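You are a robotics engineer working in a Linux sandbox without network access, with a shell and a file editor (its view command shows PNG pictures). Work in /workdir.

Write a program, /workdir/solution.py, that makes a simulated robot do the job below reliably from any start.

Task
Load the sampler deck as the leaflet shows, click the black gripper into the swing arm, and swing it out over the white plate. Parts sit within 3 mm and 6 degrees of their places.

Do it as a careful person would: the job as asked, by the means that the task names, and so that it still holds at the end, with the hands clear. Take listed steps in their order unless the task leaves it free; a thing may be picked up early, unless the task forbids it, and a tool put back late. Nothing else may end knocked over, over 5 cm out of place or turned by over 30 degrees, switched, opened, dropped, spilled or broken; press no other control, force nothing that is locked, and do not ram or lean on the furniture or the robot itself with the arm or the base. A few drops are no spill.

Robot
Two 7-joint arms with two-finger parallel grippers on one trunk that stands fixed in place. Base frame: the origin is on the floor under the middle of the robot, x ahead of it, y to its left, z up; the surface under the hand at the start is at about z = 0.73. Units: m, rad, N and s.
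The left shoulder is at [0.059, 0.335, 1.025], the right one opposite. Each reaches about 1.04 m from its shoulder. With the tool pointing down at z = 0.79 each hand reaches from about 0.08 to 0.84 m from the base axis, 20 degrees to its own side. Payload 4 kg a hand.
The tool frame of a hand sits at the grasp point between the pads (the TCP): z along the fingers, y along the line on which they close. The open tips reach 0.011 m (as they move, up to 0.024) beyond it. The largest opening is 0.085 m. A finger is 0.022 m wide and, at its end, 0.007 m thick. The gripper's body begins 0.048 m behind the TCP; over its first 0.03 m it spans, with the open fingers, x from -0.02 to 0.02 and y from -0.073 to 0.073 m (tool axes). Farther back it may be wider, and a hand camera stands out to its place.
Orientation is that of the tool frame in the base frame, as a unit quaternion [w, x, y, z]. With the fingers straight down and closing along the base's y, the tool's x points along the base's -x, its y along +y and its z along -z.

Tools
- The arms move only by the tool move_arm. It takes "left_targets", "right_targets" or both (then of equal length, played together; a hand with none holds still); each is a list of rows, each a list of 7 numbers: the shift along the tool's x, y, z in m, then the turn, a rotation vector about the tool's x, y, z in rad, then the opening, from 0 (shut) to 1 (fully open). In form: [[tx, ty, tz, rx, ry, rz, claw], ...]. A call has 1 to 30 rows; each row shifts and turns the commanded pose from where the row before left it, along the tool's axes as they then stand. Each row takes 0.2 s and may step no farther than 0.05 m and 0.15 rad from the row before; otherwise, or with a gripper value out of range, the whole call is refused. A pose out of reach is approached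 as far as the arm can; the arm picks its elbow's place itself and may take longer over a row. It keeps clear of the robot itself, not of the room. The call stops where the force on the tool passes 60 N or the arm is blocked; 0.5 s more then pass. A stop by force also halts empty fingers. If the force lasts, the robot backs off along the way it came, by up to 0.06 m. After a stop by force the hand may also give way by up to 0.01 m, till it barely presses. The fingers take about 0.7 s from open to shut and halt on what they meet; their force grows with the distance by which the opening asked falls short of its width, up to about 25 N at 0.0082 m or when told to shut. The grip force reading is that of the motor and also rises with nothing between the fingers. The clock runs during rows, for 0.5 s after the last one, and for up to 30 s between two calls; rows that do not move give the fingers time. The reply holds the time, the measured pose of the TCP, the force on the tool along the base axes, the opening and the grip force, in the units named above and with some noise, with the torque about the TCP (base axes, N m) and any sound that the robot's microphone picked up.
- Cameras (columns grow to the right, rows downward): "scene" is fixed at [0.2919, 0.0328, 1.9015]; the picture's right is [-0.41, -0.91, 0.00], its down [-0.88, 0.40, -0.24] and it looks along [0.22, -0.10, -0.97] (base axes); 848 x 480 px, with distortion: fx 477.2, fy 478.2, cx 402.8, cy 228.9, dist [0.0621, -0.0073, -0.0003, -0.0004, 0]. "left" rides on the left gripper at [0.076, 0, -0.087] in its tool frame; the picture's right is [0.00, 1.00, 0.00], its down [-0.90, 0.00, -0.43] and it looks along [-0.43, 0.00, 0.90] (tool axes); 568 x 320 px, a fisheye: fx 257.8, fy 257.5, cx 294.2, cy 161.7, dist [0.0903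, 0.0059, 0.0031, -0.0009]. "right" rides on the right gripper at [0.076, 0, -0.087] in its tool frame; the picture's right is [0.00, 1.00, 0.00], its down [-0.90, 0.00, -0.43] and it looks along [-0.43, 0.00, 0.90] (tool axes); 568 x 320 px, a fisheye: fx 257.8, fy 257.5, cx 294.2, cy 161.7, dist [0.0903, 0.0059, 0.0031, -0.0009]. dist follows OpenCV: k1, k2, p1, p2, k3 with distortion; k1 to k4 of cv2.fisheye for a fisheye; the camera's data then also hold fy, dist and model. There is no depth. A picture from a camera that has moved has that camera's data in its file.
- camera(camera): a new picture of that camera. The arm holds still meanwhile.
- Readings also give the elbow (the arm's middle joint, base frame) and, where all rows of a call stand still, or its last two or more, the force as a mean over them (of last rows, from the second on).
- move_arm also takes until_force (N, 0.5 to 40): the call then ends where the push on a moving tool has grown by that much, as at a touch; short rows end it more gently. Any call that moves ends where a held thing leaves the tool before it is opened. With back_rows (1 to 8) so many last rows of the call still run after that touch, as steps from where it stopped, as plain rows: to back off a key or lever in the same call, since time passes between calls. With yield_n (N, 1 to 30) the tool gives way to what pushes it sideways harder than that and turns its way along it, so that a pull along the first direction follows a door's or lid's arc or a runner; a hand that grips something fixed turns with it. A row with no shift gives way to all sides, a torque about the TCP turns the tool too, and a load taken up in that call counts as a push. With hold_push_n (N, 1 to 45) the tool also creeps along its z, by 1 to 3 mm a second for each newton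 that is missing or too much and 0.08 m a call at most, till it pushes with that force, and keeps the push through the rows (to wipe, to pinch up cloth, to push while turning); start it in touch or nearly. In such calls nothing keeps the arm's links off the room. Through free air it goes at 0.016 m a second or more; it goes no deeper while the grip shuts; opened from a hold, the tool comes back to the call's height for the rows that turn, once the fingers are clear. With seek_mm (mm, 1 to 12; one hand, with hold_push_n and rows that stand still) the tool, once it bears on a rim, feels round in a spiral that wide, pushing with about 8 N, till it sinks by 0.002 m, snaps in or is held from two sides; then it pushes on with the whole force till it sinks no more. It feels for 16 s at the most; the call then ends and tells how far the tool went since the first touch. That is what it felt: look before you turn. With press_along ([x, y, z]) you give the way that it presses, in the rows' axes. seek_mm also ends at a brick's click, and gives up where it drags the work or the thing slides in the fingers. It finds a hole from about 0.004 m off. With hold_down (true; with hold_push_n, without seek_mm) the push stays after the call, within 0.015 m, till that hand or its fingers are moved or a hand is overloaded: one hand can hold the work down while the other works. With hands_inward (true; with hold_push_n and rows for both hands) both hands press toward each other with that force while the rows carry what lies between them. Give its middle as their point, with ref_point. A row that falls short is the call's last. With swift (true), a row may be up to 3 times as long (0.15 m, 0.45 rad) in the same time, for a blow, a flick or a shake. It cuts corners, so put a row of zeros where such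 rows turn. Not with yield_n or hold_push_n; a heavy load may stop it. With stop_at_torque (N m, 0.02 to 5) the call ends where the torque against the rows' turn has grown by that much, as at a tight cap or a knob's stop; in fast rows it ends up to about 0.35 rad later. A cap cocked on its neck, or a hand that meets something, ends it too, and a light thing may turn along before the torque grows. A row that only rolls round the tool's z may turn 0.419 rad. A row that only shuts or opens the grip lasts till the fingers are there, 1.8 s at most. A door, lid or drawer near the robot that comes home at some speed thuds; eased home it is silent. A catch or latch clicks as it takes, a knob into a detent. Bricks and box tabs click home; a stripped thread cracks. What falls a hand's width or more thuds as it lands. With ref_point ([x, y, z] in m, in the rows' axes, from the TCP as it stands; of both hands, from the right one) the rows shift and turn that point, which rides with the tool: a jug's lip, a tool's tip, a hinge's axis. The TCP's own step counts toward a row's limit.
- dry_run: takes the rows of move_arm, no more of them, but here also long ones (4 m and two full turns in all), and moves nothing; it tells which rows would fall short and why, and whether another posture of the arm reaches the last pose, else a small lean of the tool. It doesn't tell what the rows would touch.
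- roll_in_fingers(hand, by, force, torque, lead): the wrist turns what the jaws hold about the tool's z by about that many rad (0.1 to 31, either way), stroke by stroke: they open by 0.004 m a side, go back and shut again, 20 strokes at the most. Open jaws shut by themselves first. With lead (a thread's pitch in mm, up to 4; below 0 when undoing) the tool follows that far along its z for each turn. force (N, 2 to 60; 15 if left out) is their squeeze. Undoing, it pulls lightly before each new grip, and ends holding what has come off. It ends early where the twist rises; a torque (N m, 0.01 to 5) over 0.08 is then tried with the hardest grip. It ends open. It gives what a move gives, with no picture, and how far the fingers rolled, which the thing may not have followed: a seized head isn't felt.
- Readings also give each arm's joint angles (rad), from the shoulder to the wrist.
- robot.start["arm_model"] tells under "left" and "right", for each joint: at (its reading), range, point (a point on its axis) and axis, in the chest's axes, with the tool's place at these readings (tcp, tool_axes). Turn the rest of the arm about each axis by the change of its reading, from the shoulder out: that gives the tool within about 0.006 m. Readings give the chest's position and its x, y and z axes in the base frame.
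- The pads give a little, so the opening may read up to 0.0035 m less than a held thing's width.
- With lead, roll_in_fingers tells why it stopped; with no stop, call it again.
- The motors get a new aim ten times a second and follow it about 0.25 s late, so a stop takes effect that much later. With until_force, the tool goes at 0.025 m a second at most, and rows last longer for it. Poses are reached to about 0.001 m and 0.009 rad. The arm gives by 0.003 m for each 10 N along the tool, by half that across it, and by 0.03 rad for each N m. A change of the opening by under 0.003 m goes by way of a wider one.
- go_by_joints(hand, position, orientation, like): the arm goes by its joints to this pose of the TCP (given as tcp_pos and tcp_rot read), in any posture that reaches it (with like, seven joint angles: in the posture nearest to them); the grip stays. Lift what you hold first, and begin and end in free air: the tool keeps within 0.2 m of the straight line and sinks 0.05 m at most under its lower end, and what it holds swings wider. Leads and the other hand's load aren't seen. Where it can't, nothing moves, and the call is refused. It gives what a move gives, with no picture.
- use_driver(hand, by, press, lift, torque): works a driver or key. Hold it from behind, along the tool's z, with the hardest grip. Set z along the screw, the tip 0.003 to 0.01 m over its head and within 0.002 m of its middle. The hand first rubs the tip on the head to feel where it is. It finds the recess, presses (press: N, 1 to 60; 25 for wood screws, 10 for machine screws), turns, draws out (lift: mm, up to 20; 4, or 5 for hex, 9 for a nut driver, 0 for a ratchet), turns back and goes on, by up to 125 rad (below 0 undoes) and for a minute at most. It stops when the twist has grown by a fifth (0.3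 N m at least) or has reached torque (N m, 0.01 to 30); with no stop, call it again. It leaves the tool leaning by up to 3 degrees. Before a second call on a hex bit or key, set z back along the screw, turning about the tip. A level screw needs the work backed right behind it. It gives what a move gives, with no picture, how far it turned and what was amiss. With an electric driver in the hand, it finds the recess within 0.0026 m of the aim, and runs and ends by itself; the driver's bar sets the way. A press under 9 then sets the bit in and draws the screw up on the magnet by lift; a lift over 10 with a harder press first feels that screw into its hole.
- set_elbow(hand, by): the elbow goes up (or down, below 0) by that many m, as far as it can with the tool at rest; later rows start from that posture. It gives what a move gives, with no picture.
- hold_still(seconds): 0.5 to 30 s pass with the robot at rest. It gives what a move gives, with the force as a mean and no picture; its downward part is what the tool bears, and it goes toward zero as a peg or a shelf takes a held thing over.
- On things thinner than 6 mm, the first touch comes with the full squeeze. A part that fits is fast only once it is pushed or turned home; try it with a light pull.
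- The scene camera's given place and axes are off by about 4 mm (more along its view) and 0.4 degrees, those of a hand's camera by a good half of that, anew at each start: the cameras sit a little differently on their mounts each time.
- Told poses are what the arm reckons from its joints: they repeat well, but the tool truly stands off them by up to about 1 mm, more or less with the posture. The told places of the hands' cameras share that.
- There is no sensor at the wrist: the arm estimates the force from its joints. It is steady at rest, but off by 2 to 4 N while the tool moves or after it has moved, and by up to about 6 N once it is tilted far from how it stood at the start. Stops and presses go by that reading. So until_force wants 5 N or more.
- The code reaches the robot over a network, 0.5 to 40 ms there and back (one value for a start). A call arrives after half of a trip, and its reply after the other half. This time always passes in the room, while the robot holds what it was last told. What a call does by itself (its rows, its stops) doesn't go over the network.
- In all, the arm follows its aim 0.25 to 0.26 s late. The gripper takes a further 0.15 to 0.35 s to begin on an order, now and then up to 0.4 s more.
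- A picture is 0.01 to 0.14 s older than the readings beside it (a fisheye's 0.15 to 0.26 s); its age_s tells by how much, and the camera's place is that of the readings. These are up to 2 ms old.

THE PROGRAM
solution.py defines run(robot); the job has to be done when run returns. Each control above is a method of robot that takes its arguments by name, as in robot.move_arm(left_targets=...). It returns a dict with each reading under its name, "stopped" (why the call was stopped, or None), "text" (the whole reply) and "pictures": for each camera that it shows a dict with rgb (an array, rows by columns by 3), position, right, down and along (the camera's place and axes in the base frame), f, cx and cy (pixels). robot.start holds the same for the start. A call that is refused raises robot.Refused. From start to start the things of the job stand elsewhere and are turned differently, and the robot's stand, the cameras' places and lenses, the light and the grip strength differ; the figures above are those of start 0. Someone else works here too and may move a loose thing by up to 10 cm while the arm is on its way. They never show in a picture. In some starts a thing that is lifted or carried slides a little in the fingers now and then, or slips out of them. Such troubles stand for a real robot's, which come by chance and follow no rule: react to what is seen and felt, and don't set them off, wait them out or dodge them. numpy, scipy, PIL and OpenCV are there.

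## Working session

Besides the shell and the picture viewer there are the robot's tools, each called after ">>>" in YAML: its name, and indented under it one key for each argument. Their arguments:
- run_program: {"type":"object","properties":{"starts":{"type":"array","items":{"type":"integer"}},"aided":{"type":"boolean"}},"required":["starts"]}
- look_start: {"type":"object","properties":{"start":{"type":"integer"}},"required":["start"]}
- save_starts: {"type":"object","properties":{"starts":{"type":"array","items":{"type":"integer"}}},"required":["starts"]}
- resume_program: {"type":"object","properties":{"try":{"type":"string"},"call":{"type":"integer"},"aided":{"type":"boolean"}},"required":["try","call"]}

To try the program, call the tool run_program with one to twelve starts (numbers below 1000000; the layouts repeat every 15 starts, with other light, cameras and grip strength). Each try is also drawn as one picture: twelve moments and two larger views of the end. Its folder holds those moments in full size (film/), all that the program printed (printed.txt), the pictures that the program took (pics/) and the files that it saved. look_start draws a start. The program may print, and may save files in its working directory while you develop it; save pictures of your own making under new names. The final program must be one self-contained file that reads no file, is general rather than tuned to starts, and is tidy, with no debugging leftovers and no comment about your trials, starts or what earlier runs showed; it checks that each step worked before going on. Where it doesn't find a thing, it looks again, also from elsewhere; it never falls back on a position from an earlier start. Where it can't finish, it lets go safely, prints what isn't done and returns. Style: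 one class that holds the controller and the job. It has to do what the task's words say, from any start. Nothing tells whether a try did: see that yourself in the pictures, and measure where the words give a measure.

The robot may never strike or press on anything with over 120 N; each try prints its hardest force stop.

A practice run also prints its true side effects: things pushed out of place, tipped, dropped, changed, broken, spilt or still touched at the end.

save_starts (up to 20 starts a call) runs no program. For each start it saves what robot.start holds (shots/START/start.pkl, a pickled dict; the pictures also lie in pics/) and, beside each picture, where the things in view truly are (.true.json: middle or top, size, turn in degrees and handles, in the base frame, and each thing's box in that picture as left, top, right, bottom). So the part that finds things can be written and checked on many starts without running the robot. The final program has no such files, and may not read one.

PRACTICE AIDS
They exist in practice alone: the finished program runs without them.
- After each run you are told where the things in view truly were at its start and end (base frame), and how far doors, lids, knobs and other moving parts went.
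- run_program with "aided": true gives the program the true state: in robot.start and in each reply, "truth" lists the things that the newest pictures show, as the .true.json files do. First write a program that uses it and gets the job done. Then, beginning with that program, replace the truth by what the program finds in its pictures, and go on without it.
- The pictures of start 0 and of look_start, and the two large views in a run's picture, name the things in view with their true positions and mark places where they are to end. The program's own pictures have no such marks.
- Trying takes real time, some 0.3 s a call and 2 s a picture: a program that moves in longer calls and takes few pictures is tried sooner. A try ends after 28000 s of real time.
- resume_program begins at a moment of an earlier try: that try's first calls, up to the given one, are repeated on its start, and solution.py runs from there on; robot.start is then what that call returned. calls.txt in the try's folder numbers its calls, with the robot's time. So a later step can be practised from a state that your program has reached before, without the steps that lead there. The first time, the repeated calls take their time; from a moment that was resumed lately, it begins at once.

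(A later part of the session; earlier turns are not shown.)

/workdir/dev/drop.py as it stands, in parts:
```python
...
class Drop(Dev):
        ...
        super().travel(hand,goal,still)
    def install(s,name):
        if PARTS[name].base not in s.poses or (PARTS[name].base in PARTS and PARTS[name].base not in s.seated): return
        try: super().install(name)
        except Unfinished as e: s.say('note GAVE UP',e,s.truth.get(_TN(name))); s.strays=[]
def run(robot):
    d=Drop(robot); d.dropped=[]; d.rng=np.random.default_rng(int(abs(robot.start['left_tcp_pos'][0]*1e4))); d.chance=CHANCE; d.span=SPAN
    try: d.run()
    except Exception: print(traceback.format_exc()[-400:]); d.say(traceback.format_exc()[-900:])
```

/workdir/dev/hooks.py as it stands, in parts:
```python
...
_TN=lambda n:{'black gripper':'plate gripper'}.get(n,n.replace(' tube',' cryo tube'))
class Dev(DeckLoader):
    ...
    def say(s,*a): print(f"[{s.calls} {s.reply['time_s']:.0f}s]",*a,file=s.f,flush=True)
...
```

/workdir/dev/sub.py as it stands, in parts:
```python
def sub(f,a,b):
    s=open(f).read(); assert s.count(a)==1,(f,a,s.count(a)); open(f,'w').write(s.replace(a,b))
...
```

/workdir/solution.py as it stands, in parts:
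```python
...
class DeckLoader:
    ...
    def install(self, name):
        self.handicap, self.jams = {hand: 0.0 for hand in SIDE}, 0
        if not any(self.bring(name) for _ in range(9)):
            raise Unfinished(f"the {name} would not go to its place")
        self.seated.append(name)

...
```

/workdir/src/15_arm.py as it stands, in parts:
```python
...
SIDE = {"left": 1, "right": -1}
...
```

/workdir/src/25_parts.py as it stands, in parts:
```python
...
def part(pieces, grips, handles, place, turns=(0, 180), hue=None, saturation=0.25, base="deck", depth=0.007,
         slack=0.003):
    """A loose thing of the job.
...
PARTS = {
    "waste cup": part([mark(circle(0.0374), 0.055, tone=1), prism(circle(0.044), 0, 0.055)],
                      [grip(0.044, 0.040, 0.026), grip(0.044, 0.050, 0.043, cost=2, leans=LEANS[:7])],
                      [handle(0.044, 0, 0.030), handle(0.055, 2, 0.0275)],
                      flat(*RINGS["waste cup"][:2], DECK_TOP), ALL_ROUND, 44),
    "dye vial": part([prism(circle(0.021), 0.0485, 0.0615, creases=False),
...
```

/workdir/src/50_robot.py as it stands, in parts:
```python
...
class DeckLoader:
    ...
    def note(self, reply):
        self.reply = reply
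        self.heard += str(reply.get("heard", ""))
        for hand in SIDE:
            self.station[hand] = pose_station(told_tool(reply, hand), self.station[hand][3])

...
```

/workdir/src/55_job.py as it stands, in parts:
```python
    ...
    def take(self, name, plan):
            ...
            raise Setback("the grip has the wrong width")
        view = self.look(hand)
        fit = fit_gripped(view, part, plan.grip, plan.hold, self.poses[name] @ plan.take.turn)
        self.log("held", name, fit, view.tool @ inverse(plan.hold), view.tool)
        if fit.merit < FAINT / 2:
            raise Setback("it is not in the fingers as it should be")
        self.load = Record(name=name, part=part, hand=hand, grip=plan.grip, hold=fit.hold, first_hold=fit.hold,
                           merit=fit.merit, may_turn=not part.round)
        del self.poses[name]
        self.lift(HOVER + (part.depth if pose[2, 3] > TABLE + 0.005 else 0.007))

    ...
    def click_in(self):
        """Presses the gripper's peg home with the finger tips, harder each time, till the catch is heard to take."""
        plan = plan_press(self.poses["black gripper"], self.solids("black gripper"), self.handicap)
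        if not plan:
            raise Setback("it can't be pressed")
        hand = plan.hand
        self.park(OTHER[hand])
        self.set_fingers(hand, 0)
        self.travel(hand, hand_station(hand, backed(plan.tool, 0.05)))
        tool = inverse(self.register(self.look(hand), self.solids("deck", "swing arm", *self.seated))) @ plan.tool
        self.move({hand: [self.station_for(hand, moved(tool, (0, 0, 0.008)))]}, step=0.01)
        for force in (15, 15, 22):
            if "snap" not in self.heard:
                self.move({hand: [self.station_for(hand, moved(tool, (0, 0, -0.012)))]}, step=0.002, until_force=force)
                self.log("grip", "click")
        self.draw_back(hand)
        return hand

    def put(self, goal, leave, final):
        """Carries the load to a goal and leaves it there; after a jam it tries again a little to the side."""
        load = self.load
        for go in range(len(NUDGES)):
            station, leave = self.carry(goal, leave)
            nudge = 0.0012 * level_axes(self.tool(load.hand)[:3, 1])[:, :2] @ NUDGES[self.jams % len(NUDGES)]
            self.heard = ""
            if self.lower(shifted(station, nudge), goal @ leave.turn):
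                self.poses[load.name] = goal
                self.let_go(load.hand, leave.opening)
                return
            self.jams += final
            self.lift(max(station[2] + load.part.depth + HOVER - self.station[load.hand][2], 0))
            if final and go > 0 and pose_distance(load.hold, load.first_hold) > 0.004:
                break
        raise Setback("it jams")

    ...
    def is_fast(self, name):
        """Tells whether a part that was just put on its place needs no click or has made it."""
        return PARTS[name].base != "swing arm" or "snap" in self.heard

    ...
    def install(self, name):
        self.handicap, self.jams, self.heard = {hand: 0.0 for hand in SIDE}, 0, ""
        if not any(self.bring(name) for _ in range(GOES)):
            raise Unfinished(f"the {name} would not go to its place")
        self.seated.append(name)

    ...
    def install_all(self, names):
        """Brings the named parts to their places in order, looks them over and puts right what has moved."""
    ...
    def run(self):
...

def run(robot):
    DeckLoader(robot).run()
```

```bash
cd /workdir && python - <<'E'
exec(open('dev/sub.py').read())
R='src/50_robot.py'; J='src/55_job.py'
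sub(R,'''        self.heard = ""\n''','''        self.clicked = False\n''')
sub(R,'''        self.heard += str(reply.get("heard", ""))\n''','''        self.clicked = self.clicked or "snap" in str(reply.get("heard", ""))\n''')
sub(J,'''            if "snap" not in self.heard:\n''','''            if not self.clicked:\n''')
sub(J,'''            self.heard = ""\n''','')
sub(J,'''"swing arm" or "snap" in self.heard''','''"swing arm" or self.clicked''')
sub(J,'''        self.handicap, self.jams, self.heard = {hand: 0.0 for hand in SIDE}, 0, ""''','''        self.handicap, self.jams = {hand: 0.0 for hand in SIDE}, 0''')
sub(J,'''        del self.poses[name]
''','''        self.clicked = self.clicked and part.base != "swing arm"
        del self.poses[name]
''')
s=open('dev/drop.py').read()
i=s.index('    def install(s,name)'); j=s.index('def run(robot)')
s=s[:i]+'''    def install_all(s,names):
        for _ in range(4):
            names=[n for n in names if n not in s.lost and PARTS[n].base not in s.lost]
            try: return super().install_all(names)
            except Unfinished as e:
                n=s.current; s.say('note GAVE UP',e,n,s.truth.get(_TN(n))); s.strays=[]; s.lost.append(n)
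    def install(s,name):
        s.current=name; super().install(name)
'''+s[j:].replace('d.dropped=[];','d.dropped=[]; d.lost=[];')
open('dev/drop.py','w').write(s)
E
grep -n heard src/*; ./build.sh dev/hooks.py; cat src/10_geom.py src/15_arm.py src/20_models.py src/25_parts.py src/30_vision.py
```

```text
src/50_robot.py:37:        self.clicked = self.clicked or "snap" in str(reply.get("heard", ""))
src/55_job.py:102:        """Presses the gripper's peg home with the finger tips, harder each time, till the catch is heard to take."""
1819 solution.py
# ---------------------------------------------------------------- geometry

def unit(v):
    return v / (np.linalg.norm(v, axis=-1, keepdims=True) + 1e-12)


def turning(vector):
    """The rotation matrix of a rotation vector."""
    return cv2.Rodrigues(np.array(vector, float))[0]


def turn_of(pose):
    """The rotation vector of a pose."""
    return Rotation.from_matrix(pose[:3, :3]).as_rotvec()


def frame(position=(0, 0, 0), rotation=(0, 0, 0)):
    """A 4 x 4 pose from a position and a rotation vector or matrix."""
    pose = np.eye(4)
    pose[:3, :3] = rotation if np.ndim(rotation) == 2 else turning(rotation)
    pose[:3, 3] = position
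    return pose


def flat(x, y, z=0.0, yaw=0.0):
    return frame((x, y, z), (0, 0, yaw))


def moved(pose, shift):
    return frame(pose[:3, 3] + shift, pose[:3, :3])


def apply(pose, points):
    return np.asarray(points, float) @ pose[:3, :3].T + pose[:3, 3]


def heading(pose):
    return np.arctan2(pose[1, 0], pose[0, 0])


def level_axes(across):
    """Axes with y along a line on which fingers close, x level and z upward."""
    x = unit(np.cross(across, (0, 0, 1)))
    return np.c_[x, across, np.cross(x, across)]


def pose_distance(a, b):
    """How far two poses are apart, with a turn counted by its sweep at 0.1 m."""
    return np.linalg.norm((a - b)[:3, 3]) + 0.1 * np.linalg.norm(turn_of(inverse(a) @ b))


def wrap(angle, period=2 * np.pi):
    return (angle + period / 2) % period - period / 2


def rectangle(dx, dy, x=0.0, y=0.0):
    return np.array([[1, -1], [1, 1], [-1, 1], [-1, -1]]) * (dx / 2, dy / 2) + (x, y)


def bevelled(dx, dy, bevel):
    """A rectangle with its corners cut off."""
    return np.stack([rectangle(dx, dy) - np.sign(rectangle(dx, dy)) * np.array(cuts) * bevel
                     for cuts in ([(1, 0), (0, 1)] * 2, [(0, 1), (1, 0)] * 2)], 1).reshape(-1, 2)


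def circle(diameter, x=0.0, y=0.0, corners=24):
    angle = np.arange(corners) * 2 * np.pi / corners
    radius = diameter / (1 + np.cos(np.pi / corners))
    return radius * np.c_[np.cos(angle), np.sin(angle)] + (x, y)


def sample_edges(start, end, face_a, face_b, crease, inner, tone):
    """Points along edges; a row holds point, tangent, both faces' normals, a point inside, crease, tone."""
    rows = []
    for a, b, fa, fb, sharp in zip(start, end, face_a, face_b, crease):
        count = max(1, int(np.linalg.norm(b - a) / 0.0037))
        for t in (np.arange(count) + 0.5) / count:
            rows.append([*(a + t * (b - a)), *unit(b - a), *fa, *fb, *inner, sharp, tone])
    return np.array(rows)


def prism(outline, low, high, pose=np.eye(4), tone=0, creases=True):
    """A convex solid over a counterclockwise outline; tone 1: darker than its ground, -1: brighter."""
    count = len(outline)
    bottom, top = (apply(pose, np.c_[outline, np.full(count, z)]) for z in (low, high))
    up = np.tile(pose[:3, 2], (count, 1))
    walls = unit(np.cross(np.roll(top, -1, 0) - top, up))
    before = np.roll(walls, 1, 0)
    corners = np.r_[bottom, top]
    edges = sample_edges(np.r_[bottom, top, bottom], np.r_[np.roll(bottom, -1, 0), np.roll(top, -1, 0), top],
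                         np.r_[walls, walls, walls], np.r_[-up, up, before],
                         np.r_[np.ones(2 * count), (walls * before).sum(1) < 0.8] * creases, corners.mean(0), tone)
    normals = np.r_[walls, up[:1], -up[:1]]
    planes = np.c_[normals, -(normals * np.r_[top, top[:1], bottom[:1]]).sum(1)]
    return Record(edges=edges, planes=planes, corners=corners)


def mark(outline, height, pose=np.eye(4), tone=0):
    """A figure on a face: a hole, a screw head, the inside of a rim."""
    line = apply(pose, np.c_[outline, np.full(len(outline), height)])
    up = np.tile(pose[:3, 2], (len(line), 1))
    edges = sample_edges(line, np.roll(line, -1, 0), up, up, np.ones(len(line)), line.mean(0), tone)
    return Record(edges=edges, planes=None, corners=line)


def unseen(solid, below=np.inf):
    """A solid that takes up room but shows no edges below some height."""
    return Record(edges=solid.edges[solid.edges[:, 2] > below], planes=solid.planes, corners=solid.corners)


def shape(*pieces):
    """Solids and marks joined to one rigid thing."""
    solids = [piece for piece in pieces if piece.planes is not None]
    return Record(edges=np.concatenate([piece.edges for piece in pieces]),
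                  solids=[piece for piece in solids if np.ptp(piece.corners, axis=0).min() > 0.0065],
                  corners=np.concatenate([piece.corners for piece in solids or pieces]))


def placed_solids(model, pose):
    back = inverse(pose)
    return [Record(planes=solid.planes @ back, corners=apply(pose, solid.corners)) for solid in model.solids]


def scene(things):
    """Pairs of a shape and its pose, joined to one shape in the base frame."""
    edges = [np.c_[apply(pose, model.edges[:, :3]), (model.edges[:, 3:12].reshape(-1, 3) @ pose[:3, :3].T).reshape(-1, 9),
                   apply(pose, model.edges[:, 12:15]), model.edges[:, 15:]] for model, pose in things]
    return Record(edges=np.concatenate(edges), solids=[solid for thing in things for solid in placed_solids(*thing)])


def gaps(points, solids, limit):
    """For each solid that comes within the limit of the points, how near it comes (below 0: they meet)."""
    low, high = points.min(0), points.max(0)
    result = []
    for solid in solids:
        begin, end = solid.corners.min(0) - limit, solid.corners.max(0) + limit
        if (begin < high).all() and (end > low).all():
            near = points[((points > begin) & (points < end)).all(1)]
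            if len(near):
                result.append((near @ solid.planes[:, :3].T + solid.planes[:, 3]).max(1).min())
    return np.array([*result, limit]).clip(None, limit)


def hidden(points, eye, solids, skin=0.0004):
    """Which of the points lie behind one of the solids as seen from the eye."""
    result = np.zeros(len(points), bool)
    for solid in solids:
        depth = points @ solid.planes[:, :3].T + solid.planes[:, 3] + skin
        rate = (eye - points) @ solid.planes[:, :3].T
        cross = -depth / np.where(np.abs(rate) < 1e-9, 1e-9, rate)
        enter = np.where(rate < 0, cross, 0).max(1).clip(0)
        leave = np.where(rate >= 0, cross, 1).min(1).clip(None, 1)
        result |= enter < leave
    return result


def ground_under(places, solids, limit):
    """The height of the table, or of the highest solid that ends below a limit, at each of some places."""
    ground = np.full(len(places), TABLE)
    for solid in solids:
        if (solid.corners[:, :2].min(0) < places.max(0)).all() and (solid.corners[:, :2].max(0) > places.min(0)).all():
            rate = np.where(np.abs(solid.planes[:, 2]) < 1e-9, 1e-9, solid.planes[:, 2])
            cross = -(places @ solid.planes[:, :2].T + solid.planes[:, 3]) / rate
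            low, high = cross[:, rate < 0].max(1), cross[:, rate > 0].min(1)
            ground = np.where((low < high) & (high < limit), np.maximum(ground, high), ground)
    return ground




# ---------------------------------------------------------------- the arms
# A station is a tool pose as [x, y, z, yaw, lean toward x, lean toward y]. The yaw counts on past half a turn, as
# the wrist does; at 0 the hand's camera stands toward the robot.

SIDE = {"left": 1, "right": -1}
OTHER = {"left": "right", "right": "left"}
DOWN = np.diag([-1.0, 1.0, -1.0])
BONES = (0.421, 0.314)


def station_pose(station):
    return frame(station[:3], turning((station[5], -station[4], 0)) @ turning((0, 0, station[3])) @ DOWN)


def pose_station(pose, near_yaw):
    along = pose[:3, 2]
    lean = unit(along[:2]) * np.arccos(np.clip(-along[2], -1, 1))
    yaw = heading(turning((-lean[1], lean[0], 0)) @ pose[:3, :3] @ DOWN)
    return np.array([*pose[:3, 3], near_yaw + wrap(yaw - near_yaw), *lean])


def told_tool(reply, hand):
    w, x, y, z = reply[hand + "_tcp_rot"]
    return frame(reply[hand + "_tcp_pos"], Rotation.from_quat([x, y, z, w]).as_matrix())


def shifted(station, shift):
    return station + np.r_[shift, 0, 0, 0]


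def arm_span(hand, station):
    """The line from the shoulder to the wrist."""
    return apply(station_pose(station), (0, 0, -0.31)) - (0.059, 0.335 * SIDE[hand], 1.025)


def posture(hand, station):
    """The arm with its elbow on top: its length, the upper arm's rise, the wrist's bend downward and its twist."""
    span = arm_span(hand, station)
    length, azimuth = np.linalg.norm(span), np.arctan2(span[1], span[0])
    rise, fall = (np.arccos(np.clip((a * a + length ** 2 - b * b) / (2 * a * length), -1, 1)) for a, b in (BONES, BONES[::-1]))
    elevation = np.arcsin(span[2] / length)
    forearm = turning((0, 0, azimuth)) @ turning((0, np.pi / 2 - elevation + fall, 0))
    x, y, z = forearm.T @ station_pose(station)[:3, :3]
    twist = station[3] - azimuth
    twist += wrap(np.arctan2(-z[1], -z[0]) - twist)
    return Record(length=length, rise=np.degrees(elevation + rise), bend=np.degrees(np.arctan2(x[2], z[2])),
                  twist=np.degrees(SIDE[hand] * twist), elbow=1.025 + BONES[0] * np.sin(elevation + rise))


def strain(hand, station):
    """How near a station is to the arm's limits and singular postures: 0 at ease, over 1 out of reach."""
    arm = posture(hand, station)
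    to_other_shoulder = np.linalg.norm(arm_span(OTHER[hand], station))
    return max(0, (arm.length - 0.66) / 0.06, (0.33 - arm.length) / 0.06, (arm.rise - 72) / 10, (22 - arm.bend) / 16,
               (arm.bend - 95) / 15, (50 - arm.twist) / 40, (arm.twist - 290) / 45, (0.42 - to_other_shoulder) / 0.1)


def within_reach(hand, station):
    """The station, drawn toward the shoulder or pushed from it as far as the arm demands."""
    span = arm_span(hand, station)
    outward = np.r_[unit(span[:2]), 0]
    station = shifted(station, -max(np.linalg.norm(span[:2]) - np.sqrt(0.72 ** 2 - span[2] ** 2), 0) * outward)
    while posture(hand, station).rise > 81.5:
        station = shifted(station, 0.01 * outward)
    return station


def viewpoint(hand, target, distance, yaw, lean_x=0.0, lean_y=0.0):
    """The station from which the hand's camera looks at a point; angles in degrees."""
    station = np.r_[target, np.radians([yaw, lean_x, lean_y])]
    station[:3] = apply(station_pose(station), np.array([0.43, 0, -0.903]) * distance - (0.076, 0, -0.087))
    return within_reach(hand, station)


def interpolate(stations, step=0.047, turn=0.13):
    """Evenly spaced stations along a path, without its first."""
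    result = []
    for a, b in zip(stations, stations[1:]):
        size = max(np.linalg.norm((b - a)[:3]) / step, np.linalg.norm((b - a)[3:]) / turn)
        result += list(np.linspace(a, b, int(np.ceil(size - 0.002)) + 1)[1:])
    return result or [stations[-1]]


def tool_rows(stations, opening):
    """The rows of move_arm that lead from the first station through the others."""
    poses = [station_pose(station) for station in stations]
    steps = [inverse(a) @ b for a, b in zip(poses, poses[1:])]
    return [np.r_[step[:3, 3], turn_of(step), min(opening / OPEN, 1)].tolist() for step in steps]


# ---------------------------------------------------------------- the robot's hand

def tip_reach(opening):
    """How far the finger tips stand beyond the TCP at an opening."""
    return np.sqrt(0.057 ** 2 - (opening / 2 - 0.0045) ** 2) - 0.0322


def finger_outlines(opening):
    """Corner points of the convex pieces of the gripper, in the tool frame."""
    inner, tip = opening / 2, tip_reach(opening)
    sections = [(0.012, [(inner, tip), (inner + 0.008, tip), (inner, tip - 0.039), (inner + 0.008, tip - 0.039)]),
                (0.009, [(inner + 0.007, tip - 0.002), (inner + 0.015, tip - 0.008), (inner + 0.015, tip - 0.04),
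                         (inner + 0.007, tip - 0.04)]),
                (0.020, [(inner + 0.002, tip - 0.040), (inner + 0.012, tip - 0.037), (0.022, -0.085), (0.004, -0.08)]),
                (0.015, [(inner + 0.01, tip - 0.04), (inner + 0.033, tip - 0.044), (0.07, -0.085), (0.02, -0.085)])]
    pieces = [np.array([(x, side * y, z) for y, z in outline for x in (-half, half)])
              for half, outline in sections for side in (-1, 1)]
    return pieces + [np.array([(x, y, z) for x in (-0.02, 0.02) for y in (-0.04, 0.04) for z in (-0.062, -0.085)])]


@lru_cache
def hand_points(opening):
    """Points all over the gripper, its camera and the wrist, in the tool frame."""
    def box(xs, half, zs):
        return np.array([(x, y, z) for x in xs for y in (-half, half) for z in zs])

    pieces = finger_outlines(opening) + [box((-0.056, -0.03), 0.016, (-0.078, -0.13)), box((0.063, 0.1), 0.013, (-0.08, -0.12)),
                                         box((0.035, 0.084), 0.045, (-0.123, -0.175))]
    points = [np.linspace(a, b, int(np.linalg.norm(a - b) / 0.009) + 2) for piece in pieces for a, b in combinations(piece, 2)]
    points += [np.c_[circle(0.08 if z > -0.25 else 0.1), np.full(24, z)] for z in np.arange(-0.088, -0.36, -0.016)]
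    points = np.concatenate(points)
    return points[np.unique((points / (0.006, 0.004, 0.006)).round(), axis=0, return_index=True)[1]]


# ---------------------------------------------------------------- the things of the job
# Each thing has its origin under its middle and its long side along x. Places are given in the deck's frame.

DECK_SIZE = np.array([0.210, 0.350])
DECK_TOP = 0.012
PIVOT = (0.080, -0.115)
SLOT_X = -0.030
SLOTS = {"tip rack": (0.135, 0.100, 0.050), "tube block": (0.066, 0.112, 0.034), "blue trough": (0.010, 0.100, 0.028),
         "orange trough": (-0.042, 0.100, 0.028), "assay plate": (-0.115, 0.108, 0.054)}
RINGS = {"waste cup": (0.072, 0.125, 0.053), "dye vial": (0.072, 0.040, 0.037)}
SOCKET = (0.074, 0, 0.130)
PEG = (0.036, 0, 0.081)
PEG_ARM_TOP = 0.0877
YIELDING_SIDE = -0.0005  # the peg is aimed a little to the side to which the swing arm can give way


def deck_shape():
    pieces = [prism(rectangle(*DECK_SIZE), 0, DECK_TOP)]
    profile = np.array([(0, 0), (0.004, 0), (0.004, 0.0057), (0.002, 0.0057), (0, 0.003)])
    for y, length, width in SLOTS.values():
        for side in (1, -1):
            stops = [(side * (length / 2 + 0.001), 0, np.pi * (side < 0), 0.58 * width)]
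            stops += [(end * (length / 2 - 0.012), side * (width / 2 + 0.001), side * np.pi / 2, 0.013) for end in (1, -1)]
            for dx, dy, yaw, span in stops:
                pose = flat(SLOT_X + dx, y + dy, DECK_TOP, yaw) @ frame(rotation=(np.pi / 2, 0, 0))
                pieces.append(prism(profile, -span / 2, span / 2, pose, tone=1, creases=False))
    for x, y, diameter in RINGS.values():
        pieces.append(prism(circle(diameter, x, y), DECK_TOP, DECK_TOP + 0.007, tone=1, creases=False))
< truncated lines 326-335 >
...k, with its foot along y and the wedge under it."""
    across = frame(rotation=(np.pi / 2, 0, 0))
    lean = frame(rotation=(0, np.radians(-58), 0))
    wedge = prism(np.array([(0, 0), (0.193, 0), (0.166, 0.265)]), -width / 2, width / 2, across)
    card = mark(rectangle(0.311, width, 0.1565), 0, lean, tone=-1)
    return Record(edges=card.edges, solids=[wedge], corners=wedge.corners)


def block(x_range, y_range, height):
    middle, size = np.mean([x_range, y_range], 1), np.ptp([x_range, y_range], axis=1)
    return shape(prism(rectangle(*size, *middle), 0, height)), np.eye(4)


DECK = deck_shape()
LEAFLET = leaflet_shape(0.42)
TABLE_TOP = prism(rectangle(3, 3), TABLE - 0.1, TABLE)
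SWING_ARM = shape(prism(circle(0.038), 0.106, 0.134), prism(rectangle(0.044, 0.022, 0.04), 0.109, 0.128, creases=False),
                  prism(rectangle(0.0245, 0.0245, SOCKET[0]), 0.107, SOCKET[2]),
                  mark(rectangle(0.012, 0.012, SOCKET[0]), SOCKET[2], tone=1))
FIXTURES = [(shape(prism(rectangle(0.044, 0.044), 0, 0.007), prism(rectangle(0.025, 0.025), 0, 0.091)), flat(-0.09, -0.235)),
            block((0.145, 0.185), (0.219, 0.351), 0.024), block((-0.228, -0.142), (0.465, 0.7), 0.12),
            block((-0.14, -0.02), (0.525, 0.7), 0.12), block((-0.1, 0.09), (-0.57, -0.435), 0.03),
            block((-0.08, 0.09), (-0.7, -0.57), 0.08), block((0.39, 0.5), (-0.8, 0.8), 0.3),
            (LEAFLET, flat(0.105, 0.715)), (LEAFLET, flat(0.165, -0.68))]


def grip(width, middle, floor, turn=0, cost=0.0, along=0.0, leans=LEANS):
    """A way to hold a part: across a width, aimed at a point in it, with the finger tips kept above a floor."""
    return Record(width=width, aim=flat(along, 0, middle, np.radians(turn)), depth=middle - floor, cost=cost,
                  leans=np.radians(leans))


def long_grips(width, length, middle, floor, high_floor):
    """Grips across a long part: best deep and in its middle, at need shallow or toward an end."""
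    return [grip(width, middle + (level - floor) / 2, level, 0, shallow + 3 * abs(share), share * (length / 2 - 0.01))
            for level, shallow in ((floor, 0), (high_floor, 2.5)) for share in (0, 0.5, -0.5, 1, -1)]


def handle(width, axis, z, x=0.0):
    """A place at which a toppled part can be gripped along one of its axes."""
    return Record(width=width, axis=np.eye(3)[axis], point=np.array([x, 0, z]))


def box_handles(length, width, height):
    return [handle(size, axis, height / 2, end * (length / 2 - 0.018))
            for axis, size in ((1, width), (2, height)) for end in (0, 1, -1)]


def part(pieces, grips, handles, place, turns=(0, 180), hue=None, saturation=0.25, base="deck", depth=0.007,
         slack=0.003):
    """A loose thing of the job.

    Its place is given in the frame of its base, where it sinks by depth into what guides it; it may be let go
    within slack above that. It looks the same at each of the turns about its axis. Hue and least saturation are
    those of its last piece.
    """
    model = shape(*pieces)
    body = pieces[-1].corners
    middle = np.average([solid.corners.mean(0) for solid in model.solids], 0,
                        [np.ptp(solid.corners, axis=0).prod() for solid in model.solids])
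    return Record(model=model, grips=grips, handles=handles, place=place, turns=np.radians(turns), round=len(turns) > 2,
                  hue=hue, saturation=saturation, base=base, depth=depth, slack=slack, middle=middle,
                  core=body.mean(0) + 0.6 * (body - body.mean(0)), points=np.r_[model.corners, model.edges[::3, :3]])


def slot(name):
    return flat(SLOT_X, SLOTS[name][0], DECK_TOP)


def trough(name, hue):
    return part([mark(bevelled(0.094, 0.0223, 0.0012), 0.0426, tone=1),
                 prism(bevelled(0.099, 0.0276, 0.002), 0.001, 0.0426, creases=False)],
                long_grips(0.028, 0.100, 0.028, 0.014, 0.031), box_handles(0.100, 0.028, 0.043), slot(name), hue=hue)


def tube(hole, hue):
    return part([prism(circle(0.016), 0.0018, 0.054, creases=False), prism(circle(0.018), 0.054, 0.0648)],
                [grip(0.018, 0.059, 0.044), grip(0.018, 0.060, 0.055, cost=2, leans=LEANS[:5])],
                [handle(0.016, 0, 0.034), handle(0.065, 2, 0.0325)],
                flat(0.027 * hole, 0, 0.004), ALL_ROUND, hue, base="tube block", depth=0.026, slack=0.017)


ALL_ROUND = range(0, 360, 15)
PARTS = {
    "waste cup": part([mark(circle(0.0374), 0.055, tone=1), prism(circle(0.044), 0, 0.055)],
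                      [grip(0.044, 0.040, 0.026), grip(0.044, 0.050, 0.043, cost=2, leans=LEANS[:7])],
                      [handle(0.044, 0, 0.030), handle(0.055, 2, 0.0275)],
                      flat(*RINGS["waste cup"][:2], DECK_TOP), ALL_ROUND, 44),
    "dye vial": part([prism(circle(0.021), 0.0485, 0.0615, creases=False),
                      unseen(prism(circle(0.0272), 0, 0.041, creases=False), 0.022)],
                     [grip(0.028, 0.032, 0.020), grip(0.021, 0.055, 0.043, cost=0.3)],
                     [handle(0.028, 0, 0.027), handle(0.062, 2, 0.031)],
                     flat(*RINGS["dye vial"][:2], DECK_TOP), ALL_ROUND, 20, 0.12),
    "tube block": part([*holes(4, 1, 0.027, 0, 0.0164, 0.030, 16), prism(rectangle(0.112, 0.034), 0.0005, 0.030)],
                       long_grips(0.034, 0.112, 0.020, 0.008, 0.020), box_handles(0.112, 0.034, 0.030),
                       slot("tube block")),
    "blue trough": trough("blue trough", 222),
    "orange trough": trough("orange trough", 24),
    "tip rack": part([*holes(10, 4, 0.009, 0.009, 0.0039, 0.055, 6), prism(rectangle(0.095, 0.045), 0.040, 0.0426),
                      unseen(prism(rectangle(0.087, 0.033), 0.040, 0.0545)), prism(rectangle(0.099, 0.049), 0, 0.040)],
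                     long_grips(0.050, 0.100, 0.029, 0.017, 0.031), box_handles(0.100, 0.050, 0.055), slot("tip rack")),
    "purple tube": tube(1.5, 269),
    "green tube": tube(0.5, 137),
    "yellow tube": tube(-0.5, 48),
    "red tube": tube(-1.5, 2),
    "assay plate": part([*holes(8, 4, 0.0125, 0.0115, 0.007, 0.0178), prism(rectangle(0.1083, 0.0543), 0.001, 0.0178)],
                        long_grips(0.054, 0.108, 0.011, 0.0035, 0.0136), box_handles(0.108, 0.054, 0.018),
                        slot("assay plate")),
    "plate cover": part([prism(rectangle(0.0306, 0.008), 0.0122, 0.0208),
                         prism(bevelled(0.114, 0.0595, 0.0017), 0.0006, 0.0085, creases=False)],
                        [grip(0.008, 0.017, 0.0115), grip(0.032, 0.017, 0.0115, 90, 1.0),
                         *(grip(0.059, 0.006, 0.002, 0, 1.5 + 64 * abs(along), along)
                           for along in (0.023, -0.023, 0.046, -0.046))],
                        [], flat(0, 0, 0.0102), hue=206, saturation=0.05, base="assay plate"),
    "black gripper": part([*(mark(circle(0.007, x, 0, 8), 0.105, tone=-1) for x in (-0.009, 0.009)),
                           *(prism(rectangle(0.014, 0.004, 0, y), 0, 0.032) for y in (-0.032, 0.032)),
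                           prism(rectangle(0.020, 0.0696), 0.032, 0.0395),
                           prism(rectangle(0.031, 0.022, 0.0315), PEG[2], PEG_ARM_TOP),
                           prism(rectangle(0.0114, 0.0114, PEG[0]), 0.065, PEG[2]), prism(rectangle(0.0324, 0.0324), 0.040, 0.104)],
                          [grip(0.034, 0.084, 0.068), grip(0.034, 0.084, 0.068, 180, 1.5),
                           grip(0.034, 0.098, 0.091, 90, 1.0), grip(0.034, 0.098, 0.091, 270, 1.0)],
                          [handle(0.034, 0, 0.046), handle(0.034, 1, 0.062), handle(0.034, 1, 0.084)],
                          flat(SOCKET[0] + PEG[0], YIELDING_SIDE, SOCKET[2] - PEG[2], np.pi), (0,), base="swing arm",
                          depth=0.016, slack=0.005),
}
MODELS = {"deck": DECK, "leaflet": LEAFLET, "swing arm": SWING_ARM, **{name: part.model for name, part in PARTS.items()}}
BEAM_GRIPS = [grip(0.023, 0.119, 0.108, turn, along=0.042) for turn in (0, 180)]
BEAM_OPENING = 0.04
SEARCH_ORDER = ("waste cup", "blue trough", "orange trough", "tip rack", "assay plate", "black gripper", "tube block",
                "purple tube", "green tube", "yellow tube", "red tube", "dye vial", "plate cover")
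# ---------------------------------------------------------------- pictures

def make_view(picture, hand=None, tool=None, opening=OPEN):
    """A picture with its camera; told is the camera's pose as reported, pose the one after calibration."""
    u, _, v = np.linalg.svd(np.c_[picture["right"], picture["down"], picture["along"]])
    told = frame(picture["position"], u @ v)
    view = Record(hand=hand, tool=tool, told=told, pose=told, fisheye=picture["model"] == "fisheye",
                  focal=np.array([picture["f"], picture["fy"]]), centre=np.array([picture["cx"], picture["cy"]]),
                  dist=np.array(picture["dist"], float), rgb=np.asarray(picture["rgb"], np.uint8))
    view.image = cv2.GaussianBlur(view.rgb.astype(np.float32), (0, 0), 0.6)
    blind = (cv2.blur(view.rgb.max(2), (5, 5)) < 3).astype(np.uint8)
    if hand:
        for piece in finger_outlines(opening):
            pixels = project(view, apply(tool, piece)).round().astype(np.int32)
            cv2.fillConvexPoly(blind, cv2.convexHull(pixels), 1)
    blind[[0, -1]] = 1
    blind[:, [0, -1]] = 1
    view.clear = cv2.dilate(blind, np.ones((7, 7), np.uint8)) == 0
    return view


def project(view, points, pose=None):
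    pose = view.pose if pose is None else pose
    q = (np.asarray(points, float) - pose[:3, 3]) @ pose[:3, :3]
    radius = np.hypot(q[..., 0], q[..., 1]) + 1e-12
    angle = np.minimum(np.arctan2(radius, q[..., 2]), 1.5)
    k = view.dist
    if view.fisheye:
        s = angle * angle
        bent = angle * (1 + s * (k[0] + s * (k[1] + s * (k[2] + s * k[3]))))
    else:
        slope = np.minimum(np.tan(angle), 1.6)
        bent = slope * (1 + slope ** 2 * (k[0] + slope ** 2 * k[1]))
    return q[..., :2] * (bent / radius)[..., None] * view.focal + view.centre


def in_sight(view, pixels):
    height, width = view.clear.shape
    column = np.clip(pixels[..., 0].round(), 0, width - 1).astype(int)
    row = np.clip(pixels[..., 1].round(), 0, height - 1).astype(int)
    return view.clear[row, column]


def lookup(image, pixels):
    """The image's values at sub-pixel places, given as rows of places."""
    pixels = pixels.astype(np.float32)
    return cv2.remap(image, pixels[..., 0], pixels[..., 1], cv2.INTER_LINEAR, borderMode=cv2.BORDER_REPLICATE)


def unobstructed(view, points, solids):
    """Which of the points none of the solids hides."""
    eye = view.pose[:3, 3]
    low, high = np.r_[points, [eye]].min(0), np.r_[points, [eye]].max(0)
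    between = [solid for solid in solids if (solid.corners.min(0) < high).all() and (solid.corners.max(0) > low).all()]
    return ~hidden(points, eye, between, -0.001)


def match_edges(view, model, pose, reach, others=()):
    """For each visible point on the model's edges, the picture's edge within reach pixels across it."""
    eye = apply(inverse(pose), view.pose[:3, 3])
    rows = model.edges
    sight = unit(eye - rows[:, :3])
    front_a, front_b = (rows[:, 6:9] * sight).sum(1) > 0, (rows[:, 9:12] * sight).sum(1) > 0
    index = np.flatnonzero(np.where(rows[:, 15] > 0, front_a | front_b, front_a ^ front_b))
    index = index[in_sight(view, project(view, apply(pose, rows[index, :3])))]
    index = index[~hidden(rows[index, :3], eye, model.solids)]
    index = index[unobstructed(view, apply(pose, rows[index, :3]), others)]
    if len(index) < 4:
        return None
    rows = rows[index]
    pixels = project(view, apply(pose, rows[:, :3]))
    along = unit(project(view, apply(pose, rows[:, :3] + 1e-3 * rows[:, 3:6])) - pixels)
    across = along[:, ::-1] * (1, -1)
    across *= np.where(((project(view, apply(pose, rows[:, 12:15])) - pixels) * across).sum(1) > 0, -1, 1)[:, None]
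    steps = np.arange(-int(2 * reach) - 2, int(2 * reach) + 3) / 2
    line = pixels[:, None] + steps[:, None] * across[:, None]
    profile = sum(lookup(view.image, line + shift * along[:, None]) for shift in (-1, 0, 1)) / 3
    slope = (profile[:, 2:] - profile[:, :-2]) / (profile[:, 1:-1].mean(2, keepdims=True) + 60) * 180
    strength = np.linalg.norm(slope, axis=2) * (slope.sum(2) * rows[:, 16:17] >= 0)
    before, here, after = strength[:, :-2], strength[:, 1:-1], strength[:, 2:]
    steps = steps[2:-2]
    merit = np.sqrt(here) * (here >= before) * (here > after) * np.exp(-(steps / reach) ** 2)
    each, best = np.arange(len(rows)), merit.argmax(1)
    before, here, after = before[each, best], here[each, best], after[each, best]
    offset = steps[best] + 0.25 * np.clip((after - before) / (2 * here - before - after + 1e-6), -1, 1)
    weight = np.clip((here - 3) / 12, 0, 1) * (merit[each, best] > 0)
    return Record(view=view, index=index, points=rows[:, :3], across=across, offset=offset, weight=weight,
                  target=pixels + offset[:, None] * across)


def edge_errors(match, pose, camera=None):
    return ((project(match.view, apply(pose, match.points), camera) - match.target) * match.across).sum(1)


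def robust_solve(errors, weight, start, sigma, scale, rounds=3):
    """Least squares that discounts errors over scale pixels; sigma is each unknown's prior spread about 0."""
    x = start.copy()
    for _ in range(rounds):
        error = errors(x)
        slopes = np.array([(errors(x + 1e-5 * step) - error) / 1e-5 for step in np.eye(len(x))]).T
        trust = weight / (1 + (error / scale) ** 2) ** 2 / PIXEL_NOISE ** 2
        normal = slopes.T @ (slopes * trust[:, None]) + np.diag(sigma ** -2.0)
        x -= np.linalg.solve(normal, slopes.T @ (trust * error) + x / sigma ** 2)
    return x


def fit_pose(views, model, pose, freedom, reaches=(6, 4, 2.5, 1.5), others=(), axes=None):
    """Moves a model till its edges lie on the pictures' edges.

    freedom is how far it may be off along and about each of the axes (0: held); these are the base's
    axes through the model's origin unless given. The result tells the share of edges that agree.
    """
    axes = frame(pose[:3, 3]) if axes is None else axes
    local = inverse(axes) @ pose
    sigma = np.array(freedom, float)
    free = sigma > 0

    def posed(x):
        full = np.zeros(6)
        full[free] = x
        return axes @ frame(full[:3], full[3:]) @ local

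    def errors(x):
        trial = posed(x)
        return np.concatenate([edge_errors(match, trial) for match in matches])

    x = np.zeros(free.sum())
    for reach in reaches:
        matches = [m for m in (match_edges(view, model, posed(x), reach, others) for view in views) if m]
        if not matches:
            return Record(pose=pose, agreement=0.0, count=0)
        weight = np.concatenate([match.weight for match in matches])
        x = robust_solve(errors, weight, x, sigma[free], 0.6 * reach)
    return Record(pose=posed(x), agreement=float(np.mean(weight * np.exp(-(errors(x) / 0.9) ** 2))), count=len(weight))
```

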